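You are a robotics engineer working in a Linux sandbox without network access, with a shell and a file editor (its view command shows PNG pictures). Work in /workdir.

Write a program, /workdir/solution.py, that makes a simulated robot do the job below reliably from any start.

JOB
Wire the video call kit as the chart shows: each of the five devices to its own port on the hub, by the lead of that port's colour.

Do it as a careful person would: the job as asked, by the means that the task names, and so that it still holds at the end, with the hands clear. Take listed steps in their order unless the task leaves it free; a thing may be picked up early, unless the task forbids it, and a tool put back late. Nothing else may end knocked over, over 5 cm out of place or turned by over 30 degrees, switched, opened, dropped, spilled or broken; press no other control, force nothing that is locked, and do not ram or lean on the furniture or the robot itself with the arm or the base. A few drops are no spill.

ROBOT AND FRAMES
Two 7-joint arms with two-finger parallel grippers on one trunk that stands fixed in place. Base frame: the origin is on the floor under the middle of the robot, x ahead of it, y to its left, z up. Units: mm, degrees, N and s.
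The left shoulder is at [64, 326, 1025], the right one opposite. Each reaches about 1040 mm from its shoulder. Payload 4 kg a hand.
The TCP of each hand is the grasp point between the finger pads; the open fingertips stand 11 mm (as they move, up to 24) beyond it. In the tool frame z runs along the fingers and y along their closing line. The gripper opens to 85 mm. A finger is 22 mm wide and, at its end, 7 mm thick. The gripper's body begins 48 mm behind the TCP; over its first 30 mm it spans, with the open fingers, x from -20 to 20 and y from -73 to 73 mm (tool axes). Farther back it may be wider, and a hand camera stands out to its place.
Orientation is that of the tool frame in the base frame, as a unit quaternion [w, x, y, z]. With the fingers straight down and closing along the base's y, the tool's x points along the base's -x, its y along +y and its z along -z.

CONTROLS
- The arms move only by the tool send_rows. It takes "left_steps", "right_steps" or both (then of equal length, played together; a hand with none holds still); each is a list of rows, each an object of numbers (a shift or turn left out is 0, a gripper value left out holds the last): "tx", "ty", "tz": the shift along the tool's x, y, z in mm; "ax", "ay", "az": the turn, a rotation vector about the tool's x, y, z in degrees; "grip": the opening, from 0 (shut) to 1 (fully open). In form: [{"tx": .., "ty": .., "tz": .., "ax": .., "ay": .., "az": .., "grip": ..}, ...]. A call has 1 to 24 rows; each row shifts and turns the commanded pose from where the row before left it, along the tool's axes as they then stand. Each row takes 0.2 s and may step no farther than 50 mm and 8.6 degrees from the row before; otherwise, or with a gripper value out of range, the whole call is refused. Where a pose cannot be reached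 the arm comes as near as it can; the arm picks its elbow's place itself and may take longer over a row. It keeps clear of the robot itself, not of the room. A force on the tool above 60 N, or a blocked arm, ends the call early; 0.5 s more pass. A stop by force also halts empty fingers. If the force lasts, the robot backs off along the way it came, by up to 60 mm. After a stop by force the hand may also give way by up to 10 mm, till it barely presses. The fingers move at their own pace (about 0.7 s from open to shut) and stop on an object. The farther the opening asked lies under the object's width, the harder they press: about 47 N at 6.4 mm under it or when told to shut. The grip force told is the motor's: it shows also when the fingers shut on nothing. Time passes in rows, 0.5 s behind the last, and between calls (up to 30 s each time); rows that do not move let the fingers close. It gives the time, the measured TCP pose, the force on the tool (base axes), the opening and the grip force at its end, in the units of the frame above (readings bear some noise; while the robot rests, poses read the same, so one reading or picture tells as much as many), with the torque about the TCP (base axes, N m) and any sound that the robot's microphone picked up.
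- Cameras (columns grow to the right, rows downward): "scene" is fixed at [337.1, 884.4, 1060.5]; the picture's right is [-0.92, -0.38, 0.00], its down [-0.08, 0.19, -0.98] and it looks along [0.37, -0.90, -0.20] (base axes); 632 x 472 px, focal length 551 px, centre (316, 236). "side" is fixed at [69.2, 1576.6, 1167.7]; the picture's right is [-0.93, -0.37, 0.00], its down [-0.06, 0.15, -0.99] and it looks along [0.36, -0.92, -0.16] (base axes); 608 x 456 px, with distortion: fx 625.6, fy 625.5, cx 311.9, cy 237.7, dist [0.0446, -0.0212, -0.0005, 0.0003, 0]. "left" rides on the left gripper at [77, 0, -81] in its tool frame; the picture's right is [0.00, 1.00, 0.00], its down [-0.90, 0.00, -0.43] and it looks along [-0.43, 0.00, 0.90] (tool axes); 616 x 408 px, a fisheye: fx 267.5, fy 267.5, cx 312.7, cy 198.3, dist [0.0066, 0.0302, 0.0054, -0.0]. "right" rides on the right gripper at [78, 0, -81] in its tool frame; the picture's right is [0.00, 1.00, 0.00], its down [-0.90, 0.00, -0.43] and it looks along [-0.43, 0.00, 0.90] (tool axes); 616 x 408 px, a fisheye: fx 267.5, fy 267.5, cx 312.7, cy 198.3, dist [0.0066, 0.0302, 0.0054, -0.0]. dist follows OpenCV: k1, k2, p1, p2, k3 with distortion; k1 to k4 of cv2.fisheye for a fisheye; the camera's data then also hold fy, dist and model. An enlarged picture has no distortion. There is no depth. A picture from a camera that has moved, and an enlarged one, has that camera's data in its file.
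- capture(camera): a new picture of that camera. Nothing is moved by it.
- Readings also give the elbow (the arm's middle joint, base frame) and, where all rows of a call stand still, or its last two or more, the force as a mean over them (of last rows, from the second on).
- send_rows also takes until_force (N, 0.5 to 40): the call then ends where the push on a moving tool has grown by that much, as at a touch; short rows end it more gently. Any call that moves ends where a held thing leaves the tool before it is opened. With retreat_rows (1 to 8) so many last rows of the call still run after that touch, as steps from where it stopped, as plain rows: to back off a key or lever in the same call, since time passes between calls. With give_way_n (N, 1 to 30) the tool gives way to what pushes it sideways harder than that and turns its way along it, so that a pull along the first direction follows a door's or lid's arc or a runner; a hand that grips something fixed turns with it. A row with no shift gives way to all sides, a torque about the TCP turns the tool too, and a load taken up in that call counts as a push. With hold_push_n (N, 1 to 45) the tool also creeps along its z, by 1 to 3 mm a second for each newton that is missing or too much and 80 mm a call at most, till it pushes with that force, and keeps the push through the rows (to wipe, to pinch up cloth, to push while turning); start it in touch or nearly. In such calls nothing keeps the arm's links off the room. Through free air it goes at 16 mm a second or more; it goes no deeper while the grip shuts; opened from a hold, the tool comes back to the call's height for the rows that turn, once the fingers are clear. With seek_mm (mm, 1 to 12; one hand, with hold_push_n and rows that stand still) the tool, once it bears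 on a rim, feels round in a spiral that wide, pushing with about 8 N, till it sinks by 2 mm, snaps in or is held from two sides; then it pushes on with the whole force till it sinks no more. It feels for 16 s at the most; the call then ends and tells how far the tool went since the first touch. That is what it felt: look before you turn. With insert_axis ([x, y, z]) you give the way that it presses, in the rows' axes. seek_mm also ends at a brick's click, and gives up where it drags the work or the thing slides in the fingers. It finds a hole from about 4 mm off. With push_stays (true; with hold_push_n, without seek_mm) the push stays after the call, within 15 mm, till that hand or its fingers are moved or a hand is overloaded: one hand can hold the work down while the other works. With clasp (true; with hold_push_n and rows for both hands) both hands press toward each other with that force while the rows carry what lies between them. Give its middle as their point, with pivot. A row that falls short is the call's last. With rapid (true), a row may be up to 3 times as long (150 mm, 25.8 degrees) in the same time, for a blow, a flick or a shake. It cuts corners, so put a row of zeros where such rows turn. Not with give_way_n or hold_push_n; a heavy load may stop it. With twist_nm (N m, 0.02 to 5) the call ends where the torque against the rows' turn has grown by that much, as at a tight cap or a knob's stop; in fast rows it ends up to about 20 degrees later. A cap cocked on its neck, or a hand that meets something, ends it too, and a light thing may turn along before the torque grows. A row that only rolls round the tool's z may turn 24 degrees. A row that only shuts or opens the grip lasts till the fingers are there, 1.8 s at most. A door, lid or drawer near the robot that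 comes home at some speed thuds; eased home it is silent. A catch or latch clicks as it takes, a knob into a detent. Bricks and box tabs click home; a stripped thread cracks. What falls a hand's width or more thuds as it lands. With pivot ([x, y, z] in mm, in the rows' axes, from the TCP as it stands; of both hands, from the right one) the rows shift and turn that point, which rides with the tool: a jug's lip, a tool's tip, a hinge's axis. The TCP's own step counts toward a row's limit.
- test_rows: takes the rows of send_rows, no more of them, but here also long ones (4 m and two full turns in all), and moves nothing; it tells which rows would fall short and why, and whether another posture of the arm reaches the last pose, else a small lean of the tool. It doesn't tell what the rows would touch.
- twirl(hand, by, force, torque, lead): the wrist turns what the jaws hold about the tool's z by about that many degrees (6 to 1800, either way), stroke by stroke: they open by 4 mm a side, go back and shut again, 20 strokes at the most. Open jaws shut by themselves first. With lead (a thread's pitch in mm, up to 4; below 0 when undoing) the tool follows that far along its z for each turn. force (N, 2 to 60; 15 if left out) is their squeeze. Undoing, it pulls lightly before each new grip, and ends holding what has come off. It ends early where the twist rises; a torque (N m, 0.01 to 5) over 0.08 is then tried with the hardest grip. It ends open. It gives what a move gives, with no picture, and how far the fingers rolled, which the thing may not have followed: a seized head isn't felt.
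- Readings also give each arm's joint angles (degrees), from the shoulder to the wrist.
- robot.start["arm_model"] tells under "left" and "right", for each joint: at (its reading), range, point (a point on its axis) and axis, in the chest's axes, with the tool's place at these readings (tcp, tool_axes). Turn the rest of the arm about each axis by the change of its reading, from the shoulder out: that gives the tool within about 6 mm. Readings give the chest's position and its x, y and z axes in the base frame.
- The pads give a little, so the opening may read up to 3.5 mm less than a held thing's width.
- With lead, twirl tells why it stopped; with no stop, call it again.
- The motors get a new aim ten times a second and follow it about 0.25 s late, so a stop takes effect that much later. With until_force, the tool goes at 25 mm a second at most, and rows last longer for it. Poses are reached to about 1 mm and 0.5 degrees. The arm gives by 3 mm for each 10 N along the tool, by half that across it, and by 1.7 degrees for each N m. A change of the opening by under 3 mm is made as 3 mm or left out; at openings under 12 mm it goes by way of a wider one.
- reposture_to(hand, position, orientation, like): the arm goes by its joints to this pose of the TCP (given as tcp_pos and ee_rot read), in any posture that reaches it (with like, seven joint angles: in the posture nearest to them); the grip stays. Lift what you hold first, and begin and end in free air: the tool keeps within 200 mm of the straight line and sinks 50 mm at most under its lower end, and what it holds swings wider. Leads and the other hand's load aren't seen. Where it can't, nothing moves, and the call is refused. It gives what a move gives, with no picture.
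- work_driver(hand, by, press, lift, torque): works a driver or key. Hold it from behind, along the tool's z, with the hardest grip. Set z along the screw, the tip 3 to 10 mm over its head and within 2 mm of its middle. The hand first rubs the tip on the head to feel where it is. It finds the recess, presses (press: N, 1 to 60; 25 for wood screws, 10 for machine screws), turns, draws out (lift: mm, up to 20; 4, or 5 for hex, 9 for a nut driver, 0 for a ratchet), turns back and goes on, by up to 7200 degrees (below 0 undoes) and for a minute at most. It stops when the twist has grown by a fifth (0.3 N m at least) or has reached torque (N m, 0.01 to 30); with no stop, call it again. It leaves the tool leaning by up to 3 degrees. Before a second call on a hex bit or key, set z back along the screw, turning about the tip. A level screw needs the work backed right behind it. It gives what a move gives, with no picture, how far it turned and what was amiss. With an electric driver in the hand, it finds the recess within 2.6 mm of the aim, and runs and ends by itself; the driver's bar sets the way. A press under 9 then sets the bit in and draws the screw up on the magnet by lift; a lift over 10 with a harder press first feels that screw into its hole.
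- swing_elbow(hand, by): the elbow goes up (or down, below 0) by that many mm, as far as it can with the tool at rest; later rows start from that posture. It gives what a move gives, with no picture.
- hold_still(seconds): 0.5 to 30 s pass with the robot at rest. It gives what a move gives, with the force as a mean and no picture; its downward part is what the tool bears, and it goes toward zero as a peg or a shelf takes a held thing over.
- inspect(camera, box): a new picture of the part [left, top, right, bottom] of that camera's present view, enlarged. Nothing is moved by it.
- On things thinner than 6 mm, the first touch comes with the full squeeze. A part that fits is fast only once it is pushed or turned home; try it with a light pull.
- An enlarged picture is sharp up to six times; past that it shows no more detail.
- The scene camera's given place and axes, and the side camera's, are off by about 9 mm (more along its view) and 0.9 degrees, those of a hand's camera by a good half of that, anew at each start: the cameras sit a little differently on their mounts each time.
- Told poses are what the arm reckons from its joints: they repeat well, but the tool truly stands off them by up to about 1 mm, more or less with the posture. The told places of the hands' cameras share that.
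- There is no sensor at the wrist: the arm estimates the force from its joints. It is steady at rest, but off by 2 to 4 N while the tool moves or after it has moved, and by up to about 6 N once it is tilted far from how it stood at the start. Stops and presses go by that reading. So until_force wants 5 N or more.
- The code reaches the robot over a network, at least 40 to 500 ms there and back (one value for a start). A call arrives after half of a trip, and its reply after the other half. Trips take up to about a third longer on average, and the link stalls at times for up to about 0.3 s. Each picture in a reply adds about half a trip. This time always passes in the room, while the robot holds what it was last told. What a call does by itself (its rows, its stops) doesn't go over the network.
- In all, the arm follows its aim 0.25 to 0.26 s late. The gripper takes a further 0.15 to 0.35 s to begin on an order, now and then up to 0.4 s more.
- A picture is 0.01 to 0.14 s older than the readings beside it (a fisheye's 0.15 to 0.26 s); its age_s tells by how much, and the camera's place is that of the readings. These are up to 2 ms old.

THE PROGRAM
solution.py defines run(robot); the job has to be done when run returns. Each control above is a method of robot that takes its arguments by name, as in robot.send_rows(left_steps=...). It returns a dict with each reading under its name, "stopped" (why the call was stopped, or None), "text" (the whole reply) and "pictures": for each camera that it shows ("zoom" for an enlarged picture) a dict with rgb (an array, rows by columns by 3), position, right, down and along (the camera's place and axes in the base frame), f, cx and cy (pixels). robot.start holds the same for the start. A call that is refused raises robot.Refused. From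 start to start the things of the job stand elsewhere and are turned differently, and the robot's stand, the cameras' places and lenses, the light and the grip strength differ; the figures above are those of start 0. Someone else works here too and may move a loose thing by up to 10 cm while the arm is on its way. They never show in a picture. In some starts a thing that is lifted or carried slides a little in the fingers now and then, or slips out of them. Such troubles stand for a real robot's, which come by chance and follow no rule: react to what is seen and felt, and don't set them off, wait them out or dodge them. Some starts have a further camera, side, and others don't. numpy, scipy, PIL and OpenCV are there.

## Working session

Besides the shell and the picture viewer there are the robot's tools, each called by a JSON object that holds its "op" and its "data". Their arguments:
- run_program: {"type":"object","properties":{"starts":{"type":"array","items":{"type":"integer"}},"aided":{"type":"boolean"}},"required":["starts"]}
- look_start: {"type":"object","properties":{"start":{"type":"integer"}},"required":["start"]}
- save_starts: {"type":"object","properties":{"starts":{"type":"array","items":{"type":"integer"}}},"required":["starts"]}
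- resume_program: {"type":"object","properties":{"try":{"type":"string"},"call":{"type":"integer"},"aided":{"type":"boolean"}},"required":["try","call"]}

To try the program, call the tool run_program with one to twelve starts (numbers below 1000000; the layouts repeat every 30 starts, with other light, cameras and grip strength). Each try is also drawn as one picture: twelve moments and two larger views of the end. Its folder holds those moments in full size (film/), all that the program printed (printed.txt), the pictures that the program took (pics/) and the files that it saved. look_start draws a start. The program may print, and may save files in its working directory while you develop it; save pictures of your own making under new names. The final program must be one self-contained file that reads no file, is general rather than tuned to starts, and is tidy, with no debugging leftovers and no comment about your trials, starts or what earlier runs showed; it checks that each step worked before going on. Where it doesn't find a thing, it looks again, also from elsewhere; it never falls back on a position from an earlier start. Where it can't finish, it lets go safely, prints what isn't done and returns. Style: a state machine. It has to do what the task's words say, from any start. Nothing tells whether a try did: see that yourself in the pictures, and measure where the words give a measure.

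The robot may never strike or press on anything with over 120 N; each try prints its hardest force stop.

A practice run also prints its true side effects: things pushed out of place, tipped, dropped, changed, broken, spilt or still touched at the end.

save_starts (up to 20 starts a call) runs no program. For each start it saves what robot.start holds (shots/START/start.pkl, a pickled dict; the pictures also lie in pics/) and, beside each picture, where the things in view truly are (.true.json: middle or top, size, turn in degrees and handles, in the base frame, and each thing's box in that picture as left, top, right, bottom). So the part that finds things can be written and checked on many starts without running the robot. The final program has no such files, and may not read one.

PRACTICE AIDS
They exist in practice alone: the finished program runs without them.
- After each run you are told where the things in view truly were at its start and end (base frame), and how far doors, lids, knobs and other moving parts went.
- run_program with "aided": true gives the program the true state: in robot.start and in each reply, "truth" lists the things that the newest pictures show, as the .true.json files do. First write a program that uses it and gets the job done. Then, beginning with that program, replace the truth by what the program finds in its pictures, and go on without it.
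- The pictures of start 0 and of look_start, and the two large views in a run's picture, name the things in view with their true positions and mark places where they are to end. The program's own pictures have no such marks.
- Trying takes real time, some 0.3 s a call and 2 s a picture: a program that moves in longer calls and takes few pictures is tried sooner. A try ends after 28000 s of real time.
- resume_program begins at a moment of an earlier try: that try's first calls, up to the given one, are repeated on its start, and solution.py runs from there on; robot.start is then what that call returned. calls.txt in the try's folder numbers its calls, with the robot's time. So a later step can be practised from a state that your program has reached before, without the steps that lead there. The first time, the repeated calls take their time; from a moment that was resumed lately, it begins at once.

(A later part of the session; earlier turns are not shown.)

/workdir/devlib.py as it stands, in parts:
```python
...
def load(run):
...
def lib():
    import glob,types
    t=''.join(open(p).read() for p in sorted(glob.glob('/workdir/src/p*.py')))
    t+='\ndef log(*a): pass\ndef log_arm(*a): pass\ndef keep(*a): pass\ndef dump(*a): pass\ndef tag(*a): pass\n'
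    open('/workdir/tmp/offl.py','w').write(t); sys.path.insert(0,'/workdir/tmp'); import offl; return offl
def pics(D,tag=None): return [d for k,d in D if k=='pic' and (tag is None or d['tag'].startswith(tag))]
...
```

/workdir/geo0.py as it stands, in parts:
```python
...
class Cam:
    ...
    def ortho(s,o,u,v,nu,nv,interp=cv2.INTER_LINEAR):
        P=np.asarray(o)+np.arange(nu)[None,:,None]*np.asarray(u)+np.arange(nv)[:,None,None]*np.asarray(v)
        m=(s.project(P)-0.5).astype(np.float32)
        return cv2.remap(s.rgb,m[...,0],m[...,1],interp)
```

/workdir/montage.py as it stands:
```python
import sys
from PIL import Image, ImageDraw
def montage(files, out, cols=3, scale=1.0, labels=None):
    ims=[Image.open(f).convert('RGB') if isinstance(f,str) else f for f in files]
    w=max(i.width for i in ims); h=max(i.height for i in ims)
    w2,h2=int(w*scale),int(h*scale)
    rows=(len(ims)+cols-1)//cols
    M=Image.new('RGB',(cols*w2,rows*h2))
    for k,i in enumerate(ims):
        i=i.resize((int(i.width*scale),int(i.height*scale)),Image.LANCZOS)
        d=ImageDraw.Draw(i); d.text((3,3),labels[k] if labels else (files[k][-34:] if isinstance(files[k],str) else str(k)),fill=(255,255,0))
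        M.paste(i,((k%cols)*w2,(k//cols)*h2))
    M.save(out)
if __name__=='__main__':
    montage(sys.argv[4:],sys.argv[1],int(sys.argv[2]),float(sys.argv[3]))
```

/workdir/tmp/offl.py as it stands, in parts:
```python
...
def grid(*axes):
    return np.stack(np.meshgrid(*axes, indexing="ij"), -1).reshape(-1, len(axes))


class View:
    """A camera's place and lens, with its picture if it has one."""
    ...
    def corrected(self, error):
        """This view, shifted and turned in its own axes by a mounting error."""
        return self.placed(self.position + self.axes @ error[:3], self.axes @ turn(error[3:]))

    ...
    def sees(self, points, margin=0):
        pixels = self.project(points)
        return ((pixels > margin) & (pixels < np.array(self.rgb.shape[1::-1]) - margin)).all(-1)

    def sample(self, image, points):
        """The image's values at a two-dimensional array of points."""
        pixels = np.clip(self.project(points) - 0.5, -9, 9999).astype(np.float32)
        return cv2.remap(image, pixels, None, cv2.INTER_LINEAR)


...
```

```bash
cd /workdir && cat src/p2_kit.py src/p3_vision.py
```

```text
# ---------------------------------------------------------------- finding the ports

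Sighting = namedtuple("Sighting", "arm colour middle view corners")
CORNERS = np.array([[0, 1, 1], [0, -1, 1], [0, -1, -1], [0, 1, -1]]) * [0, *FRAME / 2]
PAD_CORNER = np.array([11.0, 1.7, 7.6])   # in the tool frame, y from the open pad's face


def upright_patch(middle, half_width, half_height, pitch):
    """Points of an upright plane across the robot's view, as rows and columns of a picture."""
    rows, columns = (np.arange(-int(h / pitch), int(h / pitch) + 1) * pitch
                     for h in (half_height, half_width))
    return middle - rows[:, None, None] * Z - columns[None, :, None] * Y


def name_colour(rgb):
    red, green, blue = rgb / max(rgb.max(), 1)
    if min(red, green, blue) > 0.62:
        return "white"
    if min(red, green) > 0.62:
        return "yellow"
    return COLOURS[int(np.argmax(rgb))]


def frame_corners(view, middle):
    """The corners of the frame near this point, from lines through its edges; None if ragged."""
    pitch = 0.15
    light = view.sample(view.rgb, upright_patch(middle, *(FRAME / 2 + 5), pitch)).max(2) ** 2.2
    light = cv2.GaussianBlur(light, (0, 0), 1.5)
    lines = []
    for axis, sign in product((0, 1), (-1, 1)):
        image = light.T if axis else light
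        along, across = ((np.arange(n) - (n - 1) / 2) * pitch for n in image.shape)
        rows = np.abs(along) < FRAME[1 - axis] / 2 - 4
        band = np.abs(across - sign * FRAME[axis] / 2) < 3
        slope = -sign * np.gradient(image, axis=1)[rows][:, band]
        weight = np.maximum(slope - 0.4 * slope.max(1, keepdims=True), 1e-9)
        edge = weight @ across[band] / weight.sum(1)
        lines.append(np.polyfit(along[rows], edge, 1))
        if np.std(np.polyval(lines[-1], along[rows]) - edge) > 0.2:
            return None
    corners = []
    for (a, b), (c, d) in ((lines[i], lines[j]) for i, j in ((0, 2), (1, 2), (1, 3), (0, 3))):
        right = (a * d + b) / (1 - a * c)
        corners.append(middle - right * Y - (c * right + d) * Z)
    return np.array(corners)


def find_frames(arm, told, middle):
    """Port frames near the upright plane through this point: bright rings on a dark housing."""
    pitch = 0.5
    view = told.corrected(arm.mount_error)
    points = upright_patch(middle, 280, 80, pitch)
    image = view.sample(view.rgb, points)
    offset = np.abs(upright_patch(np.zeros(3), *(FRAME / 2 + 3), pitch)[..., 1:])
    inside = (offset < FRAME / 2).all(-1)
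    ring = inside & (offset > [9.5, 7]).any(-1)
    template = np.where(ring, 1, np.where(inside & (offset > 2.5).any(-1), 0.5, 0))
    light = np.sqrt(image.max(2).astype(np.float32))
    score = cv2.matchTemplate(light, template.astype(np.float32), cv2.TM_CCOEFF_NORMED)
    peaks = (score > 0.66) & (score == cv2.dilate(score, np.ones((41, 41))))
    height, width = template.shape
    found = []
    for row, column in np.argwhere(peaks):
        centre = points[row + height // 2, column + width // 2]
        corners = frame_corners(view, centre)
        if corners is None or not view.sees(corners, 4).all():
            continue
        size = np.ptp(corners[:, 1:], axis=0) / FRAME
        if np.abs(size - 1).max() < 0.2 and abs(size[0] - size[1]) < 0.12:
            colour = name_colour(np.median(image[row:row + height, column:column + width][ring], 0))
            found.append(Sighting(arm, colour, corners.mean(0), told, view.project(corners)))
    return found


def find_pads(arm, told):
    """The inner front corners of the open fingers' light side faces, as (tool point, pixel)."""
    pitch = 0.1
    position, axes = arm.pose
    view = told.corrected(arm.mount_error)
    steps = np.arange(-5, 5, pitch)
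    marks = []
    for sign in (-1, 1):
        corner = PAD_CORNER * [1, sign, 1] + sign * arm.opening / 2 * Y

        def profile(start, along, across):
            points = start + steps[:, None, None] * along + across[None]
            values = view.sample(view.rgb, position + points @ axes.T).mean(1).astype(np.float32)
            return np.gradient(cv2.GaussianBlur(values ** 2.2, (1, 0), 0, sigmaY=2) ** (1 / 2.2), axis=0)

        def peak(slope):
            best = steps[np.argmax(slope * np.exp(-0.5 * (steps / 3) ** 2))]
            weight = np.maximum(slope * (np.abs(steps - best) < 1.2), 0) ** 2
            return weight @ steps / (weight.sum() + 1e-9)

        inner = peak(profile(corner, sign * Y, np.outer(np.arange(-24, -6, 0.5), Z)).mean(1))
        found = corner + sign * inner * Y
        front = peak(np.linalg.norm(profile(found, Z, np.outer(sign * np.arange(1.2, 4, 0.1), Y)), axis=1))
        marks.append((corner, view.project(position + axes @ (found + front * Z))))
        log("pad", arm.name[0], "%.2f %.2f" % (inner, front))  #DEV
    return [(arm, told, position + axes @ corner, pixel) for corner, pixel in marks]


def adjust(arms, sightings, pads=()):
    """Fit the cameras' mounting errors and the ports' places to the frames and pads seen.

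    Returns the ports as (colour, place, sightings).
    """
    groups = []
    for seen in sightings:
        group = next((g for g in groups if g[0].colour == seen.colour
                      and abs(g[0].middle[1] - seen.middle[1]) < 45), None)
        groups.append([seen]) if group is None else group.append(seen)

    def misfit(values):
        errors = dict(zip(arms, values[:12].reshape(2, 6)))
        corners = (CORNERS * (1 + values[12] / 100)) @ turn(values[13] * Z).T
        parts = [values[:12] / np.tile([20, 20, 20, 2, 2, 2], 2), values[12:14]]
        for group, place in zip(groups, values[14:].reshape(-1, 3)):
            for seen in group:
                view = seen.view.corrected(errors[seen.arm])
                scale = np.linalg.norm(place - view.position) / view.focal
                parts.append((view.project(place + corners) - seen.corners).ravel() * scale)
        for arm, told, point, pixel in pads:
            scale = np.linalg.norm(point - told.position) / told.focal
            parts.append((told.corrected(errors[arm]).project(point) - pixel) * scale * 25)
        return np.concatenate(parts)

    first = [np.median([s.middle for s in group], 0) for group in groups]
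    guess = np.concatenate([*(arm.mount_error for arm in arms), [0, 0], *first])
    fit = least_squares(misfit, guess, loss="soft_l1", f_scale=0.5, max_nfev=40)
    for arm, error in zip(arms, fit.x[:12].reshape(2, 6)):
        arm.mount_error = error
    log("adjust", len(sightings), np.round(fit.x[:14], 2).tolist(), "rms %.2f" % np.std(fit.fun[14:]))  #DEV
    return [(g[0].colour, place, g) for g, place in zip(groups, fit.x[14:].reshape(-1, 3))]


# ---------------------------------------------------------------- seeing the leads

# Each lead's log(red / green) and log(blue / green), less those of the table top.
HUES = {"red": (0.70, 0.24), "green": (-0.94, -0.18), "blue": (-0.67, 0.86),
        "yellow": (-0.03, -0.92), "white": (-0.19, 0.28)}
GREY = np.array([-0.2, 0.33])


def ramp(values, low, high):
    return np.clip((values - low) / (high - low), 0, 1)


def paint(view, bare):
    """Give the view a map for each lead colour, and one of the table, from the table's colour."""
    shade = np.log(cv2.GaussianBlur(view.rgb.astype(np.float32), (0, 0), 0.9) + 10) - bare
    hue, light = shade[..., ::2] - shade[..., 1:2], shade.mean(2)
    view.maps = {"table": ramp(np.linalg.norm(hue, axis=2), 0.2, 0.12)}
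    for colour, (u, v) in HUES.items():
        length = np.hypot(u, v)
        along = hue @ np.float32([u, v]) / length
        off = np.abs(hue @ np.float32([-v, u])) / length
        if colour == "white":
            share = (ramp(along, 0.06, 0.27) * ramp(along, 0.62, 0.5) * ramp(off, 0.18, 0.1)
                     * ramp(light, -0.45, -0.1))
        else:
            share = (ramp(along, max(GREY @ (u, v) / length, 0.08), 0.75 * length)
                     * ramp(off - 0.15 * along, 0.16, 0.06))
        view.maps[colour] = share.astype(np.float32)
    return view


def table_colour(view, points):
    """The table top's log colour at these of its points; None if too few of them show it."""
    points = points[view.sees(points, 2)]
    if len(points) < 40:
        return None
    shade = np.log(view.sample(view.rgb, points[None])[0].astype(np.float32) + 10)
    middle = np.median(shade, 0)
    alike = np.ptp(shade - middle, axis=1) < 0.12
    return np.median(shade[alike], 0) if alike.mean() > 0.55 else None


def covered(views, points, colours=COLOURS):
    """Which of the points lie on a lead of these colours in every view that sees them."""
    seen = np.array([view.sees(points) for view in views])
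    found = np.zeros(len(points), bool)
    for colour in colours:
        on = np.array([view.sample(view.maps[colour], points[None])[0] > 0.45 for view in views])
        found |= (on | ~seen).all(0)
    return found & seen.any(0)


def plug_hulls(shape):
    """Points on the body and on the strain relief, in the plug's frame."""
    edge = 1.6
    ring = np.array([[0, np.cos(a), np.sin(a)] for a in np.arange(0.01, 2 * np.pi, np.pi / 12)])
    normals = np.concatenate([ring * np.cos(a) + X * np.sin(a) for a in (-1.3, -0.7, -0.1, 0.1, 0.7, 1.3)])
    core = np.sign(normals)
    if shape.round:
        core[:, 1:] = unit(normals[:, 1:])
    body = core * (np.array([BODY, shape.width, shape.height]) / 2 - edge) + edge * normals
    relief = np.concatenate([3.75 * ring - BODY / 2 * X, 2.75 * ring - (BODY / 2 + RELIEF) * X])
    return body, relief


HULLS = {colour: plug_hulls(shape) for colour, shape in SHAPES.items()}


class Plug:
    """A plug's pose, and how well the pictures bear it out (0 to 1)."""

    def __init__(self, colour, position, axes, score=0.0):
        self.colour, self.shape = colour, SHAPES[colour]
        self.position, self.axes, self.score = position, axes, score

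    def at(self, points):
        return self.position + np.asarray(points, float) @ self.axes.T

    @property
    def tip(self):
        return self.at((BODY / 2 + self.shape.nose) * X)

    @property
    def yaw(self):
        return heading(self.axes[:, 0])

    @property
    def pitch(self):
        return np.degrees(np.arcsin(self.axes[2, 0]))

    def nudged(self, step):
        return Plug(self.colour, self.at(step[:3]), self.axes @ turn(step[3:]))

    def carried(self, position, axes):
        """This plug, given in a tool's frame, in the base frame."""
        return Plug(self.colour, position + axes @ self.position, axes @ self.axes, self.score)

    def held(self, position, axes):
        """This plug in the frame of a tool at this pose."""
        return self.carried(-axes.T @ position, axes.T)

    def outline(self, view):
        """Points of the plug's frame along its outline in the view, and the outward normals."""
        scale = view.focal / ((self.position - view.position) @ view.axes[:, 2])
        parts = []
        for hull in HULLS[self.colour]:
            pixels = view.project(self.at(hull)).astype(np.float32)
            order = cv2.convexHull(pixels, returnPoints=False)[:, 0]
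            order = np.r_[order, order[0]]
            edges = np.diff(pixels[order], axis=0)
            length = np.r_[0, np.cumsum(np.linalg.norm(edges, axis=1))]
            where = np.arange(0, length[-1], scale)
            points = np.stack([np.interp(where, length, c) for c in hull[order].T], 1)
            normals = unit(edges[np.searchsorted(length, where, "right") - 1][:, ::-1] * [1, -1])
            parts.append((points, normals, pixels[order]))
        (body, body_normals, body_hull), (relief, relief_normals, relief_hull) = parts

        def outside(points, hull):
            return np.array([cv2.pointPolygonTest(hull, p, True) < -0.8 * scale
                             for p in view.project(self.at(points)).tolist()])

        cord = view.project(self.at([[-BODY / 2, 0, 0], [-BODY / 2 - 2 * RELIEF, 0, 0]]))
        keep_body = outside(body, relief_hull) & outside(body, cord.astype(np.float32))
        keep_relief = outside(relief, body_hull) & (relief[:, 0] > 0.5 - BODY / 2 - RELIEF)
        return (np.r_[body[keep_body], relief[keep_relief]],
                np.r_[body_normals[keep_body], relief_normals[keep_relief]], scale)

    def edges(self, view, reach):
        """For each outline point: how far out the picture's edge lies, and how strong it is."""
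        points, normals, scale = self.outline(view)
        inside = view.sees(self.at(points), 3)
        points, normals = points[inside], normals[inside]
        if not len(points):
            return points, normals, np.zeros(0), np.zeros(0)
        width = max(3, int(6 / scale))
        steps = np.arange(-int(reach * 4) - width, int(reach * 4) + width + 1) / 4
        pixels = view.project(self.at(points))[:, None] + scale * steps[:, None] * normals[:, None]
        profile = cv2.remap(view.maps[self.colour], (pixels - 0.5).astype(np.float32), None,
                            cv2.INTER_LINEAR, borderMode=cv2.BORDER_REPLICATE)
        drop = np.maximum(profile[:, :-2 * width] - profile[:, 2 * width:], 1e-6)
        steps = steps[width:-width]
        best = steps[np.argmax(drop * np.exp(-0.5 * (steps / reach) ** 2), 1)]
        weight = drop * (np.abs(steps - best[:, None]) <= width / 2)
        weight = np.maximum(weight - 0.5 * weight.max(1, keepdims=True), 0)
        return points, normals / scale, weight @ steps / weight.sum(1), drop.max(1)

    def fit(self, views, spread, reaches=(5, 4, 3, 2, 1.5), start=None):
        """The pose that matches the outline best, given this pose as a prior with this spread."""
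        plug, trials = start or self, np.eye(6) * 0.1
        for reach in reaches:
            near = [plug.nudged(step) for step in trials]
            drift = np.r_[(plug.position - self.position) @ self.axes, turn_between(self.axes, plug.axes)]
            rows, gaps = [np.diag(1 / np.array(spread, float))], [-drift / spread]
            for view in views:
                points, normals, gap, strength = plug.edges(view, reach)
                pixels = view.project(plug.at(points))
                slopes = np.stack([((view.project(other.at(points)) - pixels) * normals).sum(1)
                                   for other in near], 1) * 10
                weight = ramp(strength, 0.15, 0.6) / np.hypot(1, 2.5 * gap / reach) / (0.4 * reach + 0.4)
                rows.append(slopes * weight[:, None])
                gaps.append(gap * weight)
            plug = plug.nudged(np.linalg.lstsq(np.concatenate(rows), np.concatenate(gaps), rcond=None)[0])
        plug.scores = [plug.match(view) for view in views]
        plug.score = float(np.mean(plug.scores))
        return plug

    def tail(self, views):
        """How much more of its colour lies behind the body than ahead of it."""
        points = grid(np.arange(19, 31), [-1, 0, 1], [0])
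        shares = [view.sample(view.maps[self.colour], self.at([-points, points])).mean(1) for view in views]
        return float(np.mean(shares, 0) @ [1, -1])

    def match(self, view):
        _, _, gap, strength = self.edges(view, 1.5)
        return float(np.mean(ramp(strength, 0.2, 0.5) * ramp(np.abs(gap), 1.3, 0.6))) if len(gap) > 20 else 0.0


class Chart:
    """A view laid flat on a level plane, a millimetre to the pixel; rows run along x."""

    def __init__(self, view, low, high, height):
        self.view, self.low, self.height = view, np.floor(low), height
        axes = [np.arange(a, b) for a, b in zip(self.low, high)]
        self.points = grid(*axes, [height]).reshape(len(axes[0]), -1, 3)

    def share(self, name):
        return self.view.sample(self.view.maps[name], self.points)


def plug_guesses(view, colour, place):
    """Level poses for a plug that lies about this place, the likeliest first."""
    shape = SHAPES[colour]
    half = shape.width / 2
    inner = np.r_[grid(np.arange(-13, 14, 3.2), [2 - half, 0, half - 2], [0]), grid(np.arange(-17, -34, -1.5), [0], [0])]
    outer = np.r_[grid(np.arange(-22, 14, 3.2), [-half - 4, half + 4], [0]), grid([20, 22, 24, 26], [-3, 0, 3], [0]),
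                  grid([-22, -25], [-6, 6], [0])]
    poses = [Plug(colour, place + turn(yaw * Z)[:, 0] * slide, turn(yaw * Z))
             for yaw in range(0, 360, 10) for slide in (-8, -4, 0, 4, 8)]
    values = view.sample(view.maps[colour], np.array([pose.at(np.r_[inner, outer]) for pose in poses]))
    merit = values[:, :len(inner)].mean(1) - values[:, len(inner):].mean(1)
    best = poses[np.argmax(merit)]
    opposite = np.array([pose.axes[:, 0] @ best.axes[:, 0] < 0 for pose in poses])
    return best, poses[np.argmax(np.where(opposite, merit, -9))]


def find_plugs(views, colour, low, high, table, hidden=()):
    """Loose plugs of this colour on the table between two corners, apart from the hidden ones."""
    height = table + SHAPES[colour].height / 2
    disc = cv2.getStructuringElement(cv2.MORPH_ELLIPSE, (9, 9))
    plugs = []
    for view in views:
        chart = Chart(view, low, high, height)
        share = view.maps[colour].copy()
        for plug in hidden:
            hull = cv2.convexHull(view.project(plug.at(1.2 * HULLS[colour][0])).astype(np.int32))
            cv2.fillConvexPoly(share, hull, 0)
        thick = cv2.erode((view.sample(share, chart.points) > 0.5).astype(np.uint8), disc, borderValue=0)
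        count, _, sizes, middles = cv2.connectedComponentsWithStats(thick)
        for size, (column, row) in zip(sizes[1:, cv2.CC_STAT_AREA], middles[1:]):
            place = chart.points[int(row), int(column)]
            if size < 12 or any(np.linalg.norm(place - p.position) < 12 for p in plugs):
                continue
            seeing = [v for v in views if v.sees(place, 25)]
            if not seeing:
                continue
            fits = [guess.fit(seeing, (10, 10, 2.5, 8, 6, 20)) for guess in plug_guesses(view, colour, place)]
            fit = max(fits, key=lambda p: p.score + 0.5 * p.tail(seeing))
            if fit.score > 0.5:
                plugs.append(fit)
    best = []
    for plug in sorted(plugs, key=lambda p: -p.score):
        if all(np.linalg.norm(plug.position - other.position) > 13 for other in best):
            best.append(plug)
    return best
```

```bash
cd /workdir && cat src/x_collect.py devlib.py py; cat tmp/cal3.py tmp/vis1.py
```

```text
def run(robot):
    arms = [Arm(robot, n, robot.start) for n in ("left", "right")]
    dump('start', {k: v for k, v in robot.start.items()})
    left, right = arms
    row = np.array([705., 0, 782])
    seen = []
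    def park(a): a.jump(np.array([450., 480 * a.side, 1050]), tool_axes(0, 15), a.side < 0)
    def shot(a, target, yaw, tilt, dist, half, lean=0, pitch=0, twice=False):
        R = tool_axes(yaw, tilt, lean)
        if not a.jump(a.facing(target, R, dist, pitch), R, a.side < 0): log('no reach', target, yaw, tilt, lean); return
        t = _TAG[0]
        if twice:
            tag('early'); v = a.zoom(target + grid([0], [-half, 0, half], [-45, 45])); tag(t)
            log('early', [s.middle for s in find_frames(a, v, target)][:2], v.position)
        a.rest(0.6)
        v = a.zoom(target + grid([0], [-half, 0, half], [-45, 45]))
        f = find_frames(a, v, target); seen.extend(f)
        if twice: log('late ', [s.middle for s in f][:2], v.position)
    park(right); park(left)
    tag('scan')
    for a, ys in ((left, (500, 260)), (right, (20, -220))):
        for y in ys: shot(a, row + y * Y, 0, 30, 310, 160)
        park(a)
    ports = adjust(arms, seen)
    H = max([p[1] for c, p, g in ports if c == 'green'])
    for a in arms:
        tag('calib')
        s = a.side
        for k, (yaw, tilt, lean, dist) in enumerate(((0, 45, 0, 250), (45, 30, 0, 270), (0, 10, -35 * s, 260), (-35, 30, -20 * s, 270), (0, 15, 20 * s, 260))):
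            shot(a, row + H * Y + (0 if s > 0 else -60) * Y, yaw, tilt, dist, 115, lean, twice=k < 2)
        for y in ((208, 340) if a.side > 0 else (-200, -318, -444)):
            shot(a, row + (H + y) * Y, 0, 20, 250, 60)
        p = np.array([560., H + (500 if s > 0 else -540), 900])
        a.jump(p, tool_axes(0, 0), a.side < 0)
        tag('pads')
        for o in (85, 30):
            a.grip(o); a.rest(); P, R = a.pose
            a.zoom(P + grid([11], [-o / 2 - 16, o / 2 + 16], [-40, 35]) @ R.T)
        a.grip(20)
        a.shift(-125 * Z); a.shift(-25 * Z, step=3, until_force=6); log('touch', a.pose[0], a.force)
        a.rest(); log('touch', a.pose[0], a.force)
        a.shift(100 * Z, opening=85)
        park(a)
    ports = adjust(arms, seen)
    log('ports', [(c[0], p) for c, p, g in sorted(ports, key=lambda t: t[1][1])])
    dump('kit', dict(ports=[(c, p) for c, p, g in ports], errors=[a.mount_error for a in arms]))
    truth = {}
    tag('survey')
    for a, ys in ((left, (130, 400)), (right, (-150, -430))):
        for k, y in enumerate(ys):
            R = tool_axes(0, 5)
            cam = np.array([520 + 50 * k, H + y, 1100])
            a.jump(cam - a.camera(np.zeros(3), R).position, R, a.side < 0)
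            for s in (-1, 1):
                a.look(grid([440, 580, 720], [H + y - s * 15, H + y + s * 290], [745]))
        park(a)
    for c in ('scene', 'left', 'right'):
        for t in robot.capture(camera=c)['truth']:
            if t['name'].endswith('plug'): truth[tuple(t['centre'])] = t
    dump('truth', list(truth.values()))
    for a in arms:
        for col in (('blue', 'red', 'green') if a.side > 0 else ('white', 'yellow')):
            ts = [t for t in truth.values() if t['name'].startswith(col)]
            if not ts: continue
            t = min(ts, key=lambda t: t['centre'][0]); c = np.array(t['centre'])
            R = tool_axes(t['yaw'] + 90, 15); p = np.array([c[0], c[1], 744]) - TIP * R[:, 2]
            tag('close %s' % col)
            for q in (p - 110 * R[:, 2] + 80 * R[:, 1] * np.sign(-R[0, 1]), p - 70 * R[:, 2]):
                if a.jump(q, R): a.look(c + grid([-50, 50], [-50, 50], [0]))
        park(a)
import pickle, numpy as np, cv2, importlib, sys, subprocess, os
from PIL import Image, ImageDraw
from montage import montage
np.set_printoptions(precision=1,suppress=True,linewidth=220)
def load(run):
    out=[]
    with open(f'/workdir/runs/{run}/data.pkl','rb') as f:
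        while True:
            try: out.append(pickle.load(f))
            except EOFError: break
    import glob
    files=sorted(glob.glob(f'/workdir/runs/{run}/pics/*zoom*.png'),key=lambda f:int(os.path.basename(f).split('_')[0]))
    for d,f in zip([d for k,d in out if k=='pic'],files):
        d['file']=f
        if 'rgb' not in d['pic']: d['pic']=Lazy(d['pic'],f)
    return out
class Lazy(dict):
    def __init__(s,d,f): super().__init__(d); s.f=f
    def __missing__(s,k):
        if k!='rgb': raise KeyError(k)
        return np.array(Image.open(s.f).convert('RGB'))
    def get(s,k,d=None): return s[k] if k=='rgb' else super().get(k,d)
def lib():
    import glob,types
    t=''.join(open(p).read() for p in sorted(glob.glob('/workdir/src/p*.py')))
    t+='\ndef log(*a): pass\ndef log_arm(*a): pass\ndef keep(*a): pass\ndef dump(*a): pass\ndef tag(*a): pass\n'
    open('/workdir/tmp/offl.py','w').write(t); sys.path.insert(0,'/workdir/tmp'); import offl; return offl
def pics(D,tag=None): return [d for k,d in D if k=='pic' and (tag is None or d['tag'].startswith(tag))]
def draw(S,view,plugs,half=None,size=300):
    im=Image.fromarray(view.rgb); 
    if half:
        c=view.project(plugs[0].position); sc=view.focal/((plugs[0].position-view.position)@view.axes[:,2]); r=half*sc
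        box=(c[0]-r,c[1]-r,c[0]+r,c[1]+r); im=im.transform((size,size),Image.EXTENT,box,Image.BILINEAR); f=lambda p:(p-c+r)*size/2/r
    else: f=lambda p:p
    dr=ImageDraw.Draw(im)
    for p in plugs:
        for q in f(view.project(p.at(p.outline(view)[0]))): dr.point(q.tolist(),fill='cyan' if p.colour in('red','yellow') else 'magenta')
        q=f(view.project(p.tip)); dr.ellipse([q[0]-2,q[1]-2,q[0]+2,q[1]+2],outline='cyan')
    return im
def painted(S,d,bare=None):
    v=S.View(d['pic']).corrected(d['error'])
    b=S.table_colour(v,S.grid(np.arange(490,690,7),np.arange(-500,700,7),[740]))
    return S.paint(v,b if b is not None else bare)
#!/bin/bash
PYTHONPATH=/workdir:$PYTHONPATH exec python3 "$@"
from devlib import *
import glob
S=lib(); np.set_printoptions(precision=2,floatmode='fixed',sign=' ')
cal=pickle.load(open('tmp/cal2.pkl','rb'))
for run in sorted(glob.glob('runs/012*')):
    D=load(run[5:]); kit=[d for k,d in D if k=='kit'][0]; T=[d for k,d in D if k=='truth'][0]
    for i,h in enumerate(('left','right')):
        # reference from true plug places
        obs=[]
        for d in pics(D,'survey')+pics(D,'close'):
            if d['hand']!=h: continue
            v=painted(S,d)
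            for t in T:
                col=t['name'].split()[0]; sh=S.SHAPES[col]; R=S.turn((t['yaw']+90)*S.Z)
                if col=='white' or t['tilt']!=90 or t['foot_top_z'][0]>740: continue
                p=S.Plug(col,np.array([*t['centre'][:2],740+sh.height/2])-R[:,0]*(sh.nose-10)/2,R)
                if not v.sees(p.position,50): continue
                q=p.fit([v],(5,5,.1,.5,.5,3))
                if q.score>0.85: obs.append((S.View(d['pic']),p.position,v.project(q.position)))
        f=lambda e:np.concatenate([(v.corrected(e).project(P)-u)*np.linalg.norm(P-v.position)/v.focal for v,P,u in obs])
        r=S.least_squares(f,kit['errors'][i],loss='soft_l1')
        print(run[9:],h[0],'ba',kit['errors'][i],'%.2f'%np.sqrt(np.mean(f(kit['errors'][i])**2)),'pads',cal[run][h]-kit['errors'][i],'%.2f'%np.sqrt(np.mean(f(cal[run][h])**2)),'true',r.x-kit['errors'][i],'%.2f'%np.std(r.fun))
from devlib import *
import glob,time
S=lib(); ims=[]; E=[];B={};G={};E2=[]
for run in sorted(glob.glob('runs/012*')):
    D=load(run[5:]); T=[d for k,d in D if k=='truth'][0]; t0=time.time()
    cal=pickle.load(open('tmp/cal2.pkl','rb'))[run]
    for d in pics(D): d['error']=cal[d['hand']]
    V=[painted(S,d) for d in pics(D,'survey')]; t1=time.time()
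    line=[]
    for col in S.COLOURS:
        P=S.find_plugs(V,col,[470,-560],[700,760],740)
        ts=[t for t in T if t['name'].startswith(col)]
        def err(p):
            c=p.at([(p.shape.nose-10)/2,0,0]); t=min(ts,key=lambda t:np.linalg.norm(c-t['centre'])); return np.r_[c-t['centre'],S.wrap(p.yaw-90-t['yaw']),p.pitch,p.score]
        for p in P:
            e=err(p); E.append(e)
            if np.abs(e[:3]).max()>4 or abs(e[3])>5 or p.score<0.7: print('  ',run,col,p.position,e,np.round(p.scores,2).tolist())
        line.append('%s %d'%(col,len(P)))
        C=[painted(S,d) for d in pics(D,'close '+col)]
        if len(C)==2 and P:
            p=min(P,key=lambda p:p.position[0]); q=p.fit(C,(10,10,10,15,15,20)); e=err(q); E2.append(e)
            B.setdefault(col,[]).append(e); pts,n,g,s=[np.concatenate(x) for x in zip(*[q.edges(c,1.5) for c in C])]
            G.setdefault(col,[]).append([np.median(g[m]) for m in (pts[:,0]>14.3,abs(pts[:,0])<12,(pts[:,0]<-14.3)&(pts[:,0]>-15.01),(abs(pts[:,0]+14)<0.7),pts[:,0]<-15.5)])
    if 0: print(run,line,'%.1f %.1f'%(t1-t0,time.time()-t1))
np.set_printoptions(precision=2); print(np.mean(E,0),np.std(E,0)); print(np.mean(E2,0),np.std(E2,0))
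for c in B: print(c,np.mean(B[c],0),np.std(B[c],0),np.nanmean(G[c],0))
```

View /workdir/start0/pics/000_scene.png

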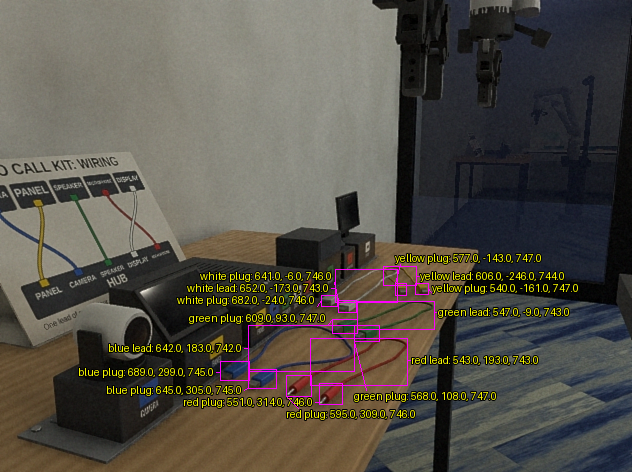

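```bash
cd /workdir && cat montage.py; ls runs/012_start34 runs/012_start34/pics | head -70; cat src/x_seek.py; ls shots/0 shots/0/pics; cat shots/0/pics/*left*.true.json | head -c 2500
```

```text
import sys
from PIL import Image, ImageDraw
def montage(files, out, cols=3, scale=1.0, labels=None):
    ims=[Image.open(f).convert('RGB') if isinstance(f,str) else f for f in files]
    w=max(i.width for i in ims); h=max(i.height for i in ims)
    w2,h2=int(w*scale),int(h*scale)
    rows=(len(ims)+cols-1)//cols
    M=Image.new('RGB',(cols*w2,rows*h2))
    for k,i in enumerate(ims):
        i=i.resize((int(i.width*scale),int(i.height*scale)),Image.LANCZOS)
        d=ImageDraw.Draw(i); d.text((3,3),labels[k] if labels else (files[k][-34:] if isinstance(files[k],str) else str(k)),fill=(255,255,0))
        M.paste(i,((k%cols)*w2,(k//cols)*h2))
    M.save(out)
if __name__=='__main__':
    montage(sys.argv[4:],sys.argv[1],int(sys.argv[2]),float(sys.argv[3]))
runs/012_start34:
calls.txt
data.pkl
film
film.png
log.txt
pics
printed.txt
solution.py

runs/012_start34/pics:
000_left.json
000_left.png
000_right.json
000_right.png
000_scene.json
000_scene.png
000_side.json
000_side.png
007_zoom.json
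007_zoom.png
011_zoom.json
011_zoom.png
017_zoom.json
017_zoom.png
021_zoom.json
021_zoom.png
025_zoom.json
025_zoom.png
027_zoom.json
027_zoom.png
030_zoom.json
030_zoom.png
032_zoom.json
032_zoom.png
036_zoom.json
036_zoom.png
040_zoom.json
040_zoom.png
044_zoom.json
044_zoom.png
048_zoom.json
048_zoom.png
051_zoom.json
051_zoom.png
056_zoom.json
056_zoom.png
059_zoom.json
059_zoom.png
069_zoom.json
069_zoom.png
071_zoom.json
071_zoom.png
074_zoom.json
074_zoom.png
076_zoom.json
076_zoom.png
079_zoom.json
079_zoom.png
083_zoom.json
083_zoom.png
086_zoom.json
086_zoom.png
090_zoom.json
090_zoom.png
093_zoom.json
093_zoom.png
097_zoom.json
097_zoom.png
101_zoom.json

HUB=dict(red=-88,white=-44,green=0,blue=44,yellow=88)
def run(robot):
    arms = [Arm(robot, n, robot.start) for n in ("left", "right")]
    left, right = arms
    truth = {}
    for c in ('scene', 'left', 'right'):
        for t in robot.capture(camera=c)['truth']:
            if t['name'].endswith('plug'): truth[tuple(t['centre'])] = t
    def park(a): a.jump(np.array([450., 480 * a.side, 1050]), tool_axes(0, 15), a.side < 0)
    park(right); park(left)
    H = 109.3; a = left
    for col in ('red', 'blue', 'green'):
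        truth = {}
        for c in ('scene', 'left'):
            for t in robot.capture(camera=c)['truth']:
                if t['name'] == col + ' plug': truth[tuple(t['centre'])] = t
        t = min(truth.values(), key=lambda t: t['centre'][0]); sh = SHAPES[col]
        yaw = t['yaw'] + 90; d = turn(yaw * Z) @ X
        body = np.array([*t['centre'][:2], 740 + sh.height / 2]) - d * (sh.nose - 10) / 2
        R = tool_axes(yaw, 15); p = np.array([*(body - 2 * d)[:2], 744]) - TIP * R[:, 2]
        a.jump(p + 80 * Z, R); a.shift(-55 * Z, opening=sh.width + 12); a.shift(-25 * Z, step=10); a.grip(0)
        P, R = a.pose; tip = R.T @ (body + d * (15 + sh.nose) - P)
        R0 = tool_axes(0, 15); port = np.array([705, H + HUB[col], 781.8]); goal = port - R0 @ tip
        a.move((P + 100 * Z, R), (goal + [-40, 0, 80], R0), (goal - 15 * X, R0))
        for dy, dz in ((0, 0), (3, 0), (0, 3), (0, -3), (-3, 3)):
            g = goal + [0, dy, dz]
            a.move((g - 4 * X, R0)); t0 = a.readings['time']
            a.send([{}] * 2, hold_push_n=25, seek_mm=5, insert_axis=(R0.T @ X).tolist())
            log('SEEK', col, dy, dz, 'at', a.pose[0] - goal, 'nose', sh.nose, 'F', a.force, 'dt %.1f' % (a.readings['time'] - t0), a.readings['stopped'], [l for l in a.readings['text'].splitlines() if ':' not in l[:22]][:3])
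            if (dy, dz) == (0, 0) and col == 'red': log(a.readings['text'], list(a.readings))
            a.aim = (a.pose[0], R0)
            a.shift(-30 * X, step=8)
            tag(col); a.look(a.pose[0] + grid([-35, 35], [-25, 25], [-20]))
        a.move((goal - 4 * X, R0)); a.shift(30 * X, step=4); a.grip(sh.width + 10); a.shift(-60 * R0[:, 2]); park(a)
shots/0:
pics
start.pkl

shots/0/pics:
000_left.json
000_left.png
000_left.true.json
000_right.json
000_right.png
000_right.true.json
000_scene.json
000_scene.png
000_scene.true.json
000_side.json
000_side.png
000_side.true.json
{"time_s": 0.0, "things": [{"name": "blue lead", "centre": [642.0, 183.0, 742.0], "corners": [[611.0, 123.0, 742.0], [687.0, 119.0, 742.0], [686.0, 277.0, 745.0], [573.0, 202.0, 742.0]], "top_z": 745.0, "box": [220, 185, 309, 246]}, {"name": "blue plug", "centre": [645.0, 305.0, 745.0], "size": [17.0, 11.0, 49.0], "yaw": -7.0, "tilt": 90, "foot_top_z": [740.0, 751.0], "box": [309, 217, 335, 228]}, {"name": "blue plug", "centre": [689.0, 299.0, 745.0], "size": [17.0, 11.0, 49.0], "yaw": -8.0, "tilt": 90, "foot_top_z": [740.0, 751.0], "box": [307, 236, 331, 247]}, {"name": "yellow lead", "centre": [606.0, -246.0, 744.0], "corners": [[621.0, -311.0, 745.0], [649.0, -294.0, 746.0], [587.0, -166.0, 747.0], [552.0, -183.0, 747.0]], "top_z": 747.0, "box": [72, 183, 108, 223]}, {"name": "yellow plug", "centre": [540.0, -161.0, 747.0], "size": [16.0, 14.0, 53.0], "yaw": 28.0, "tilt": 90, "foot_top_z": [740.0, 754.0], "box": [97, 170, 112, 186]}, {"name": "yellow plug", "centre": [577.0, -143.0, 747.0], "size": [16.0, 14.0, 53.0], "yaw": 24.0, "tilt": 90, "foot_top_z": [740.0, 754.0], "box": [107, 186, 123, 200]}, {"name": "green lead", "centre": [547.0, -9.0, 743.0], "corners": [[534.0, -90.0, 742.0],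 [600.0, 70.0, 747.0], [559.0, 86.0, 747.0], [503.0, -78.0, 742.0]], "top_z": 747.0, "box": [125, 152, 204, 204]}, {"name": "green plug", "centre": [568.0, 108.0, 747.0], "size": [16.0, 14.0, 53.0], "yaw": -21.0, "tilt": 90, "foot_top_z": [740.0, 754.0], "box": [203, 179, 230, 195]}, {"name": "green plug", "centre": [609.0, 93.0, 747.0], "size": [16.0, 14.0, 53.0], "yaw": -21.0, "tilt": 90, "foot_top_z": [740.0, 754.0], "box": [200, 199, 225, 215]}, {"name": "red lead", "centre": [543.0, 193.0, 743.0], "corners": [[537.0, 109.0, 742.0], [592.0, 284.0, 746.0], [548.0, 289.0, 746.0], [505.0, 120.0, 742.0]], "top_z": 746.0, "box": [211, 150, 311, 198]}, {"name": "red plug", "centre": [551.0, 314.0, 746.0], "size": [12.0, 12.0, 54.0], "yaw": -6.0, "tilt": 90, "foot_top_z": [740.0, 752.0], "box": [311, 173, 341, 181]}, {"name": "red plug", "centre": [595.0, 309.0, 746.0], "size": [12.0, 12.0, 54.0], "yaw": -6.0, "tilt": 90, "foot_top_z": [740.0, 752.0], "box": [309, 195, 338, 203]}, {"name": "white lead", "centre": [652.0, -173.0, 743.0], "corners": [[658.0, -292.0, 742.0], [682.0, -46.0, 746.0], [638.0, -29.0, 746.0], [624.0, -288.0, 744.0]], "top_z": 746.0, "box": [79, 209, 163, 237]}, {"name": "white plug", "centre": [641.0, -6.0, 746.0], "size": [21.0, 12.0, 49.0], "yaw
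```

```bash
cd /workdir && cat > tmp/ortho.py <<'EOF'
from devlib import *
import glob
S=lib(); ims=[]
cal=pickle.load(open('tmp/cal2.pkl','rb'))
for run in sorted(glob.glob('runs/012*')):
    D=load(run[5:]); kit=[d for k,d in D if k=='kit'][0]
    H=max(p[1] for c,p in kit['ports'] if c=='green')
    xs=np.arange(760,440,-1.); ys=np.arange(H+500,H-560,-1.)
    P=S.grid(xs,ys,[743]).reshape(len(xs),-1,3)
    out=np.zeros((*P.shape[:2],3),np.uint8); best=np.full(P.shape[:2],1e9)
    for d in pics(D,'survey'):
        v=S.View(d['pic']).corrected(cal[run][d['hand']])
        dist=np.where(v.sees(P,2),np.abs(P[...,1]-v.position[1]),2e9)
        m=dist<best; best[m]=dist[m]; out[m]=v.sample(v.rgb,P)[m]
    ims.append(Image.fromarray(out))
montage(ims,'tmp/ortho.png',2,0.85,[r[9:] for r in sorted(glob.glob('runs/012*'))])
EOF
./py tmp/ortho.py
```

```text
(no output)
```

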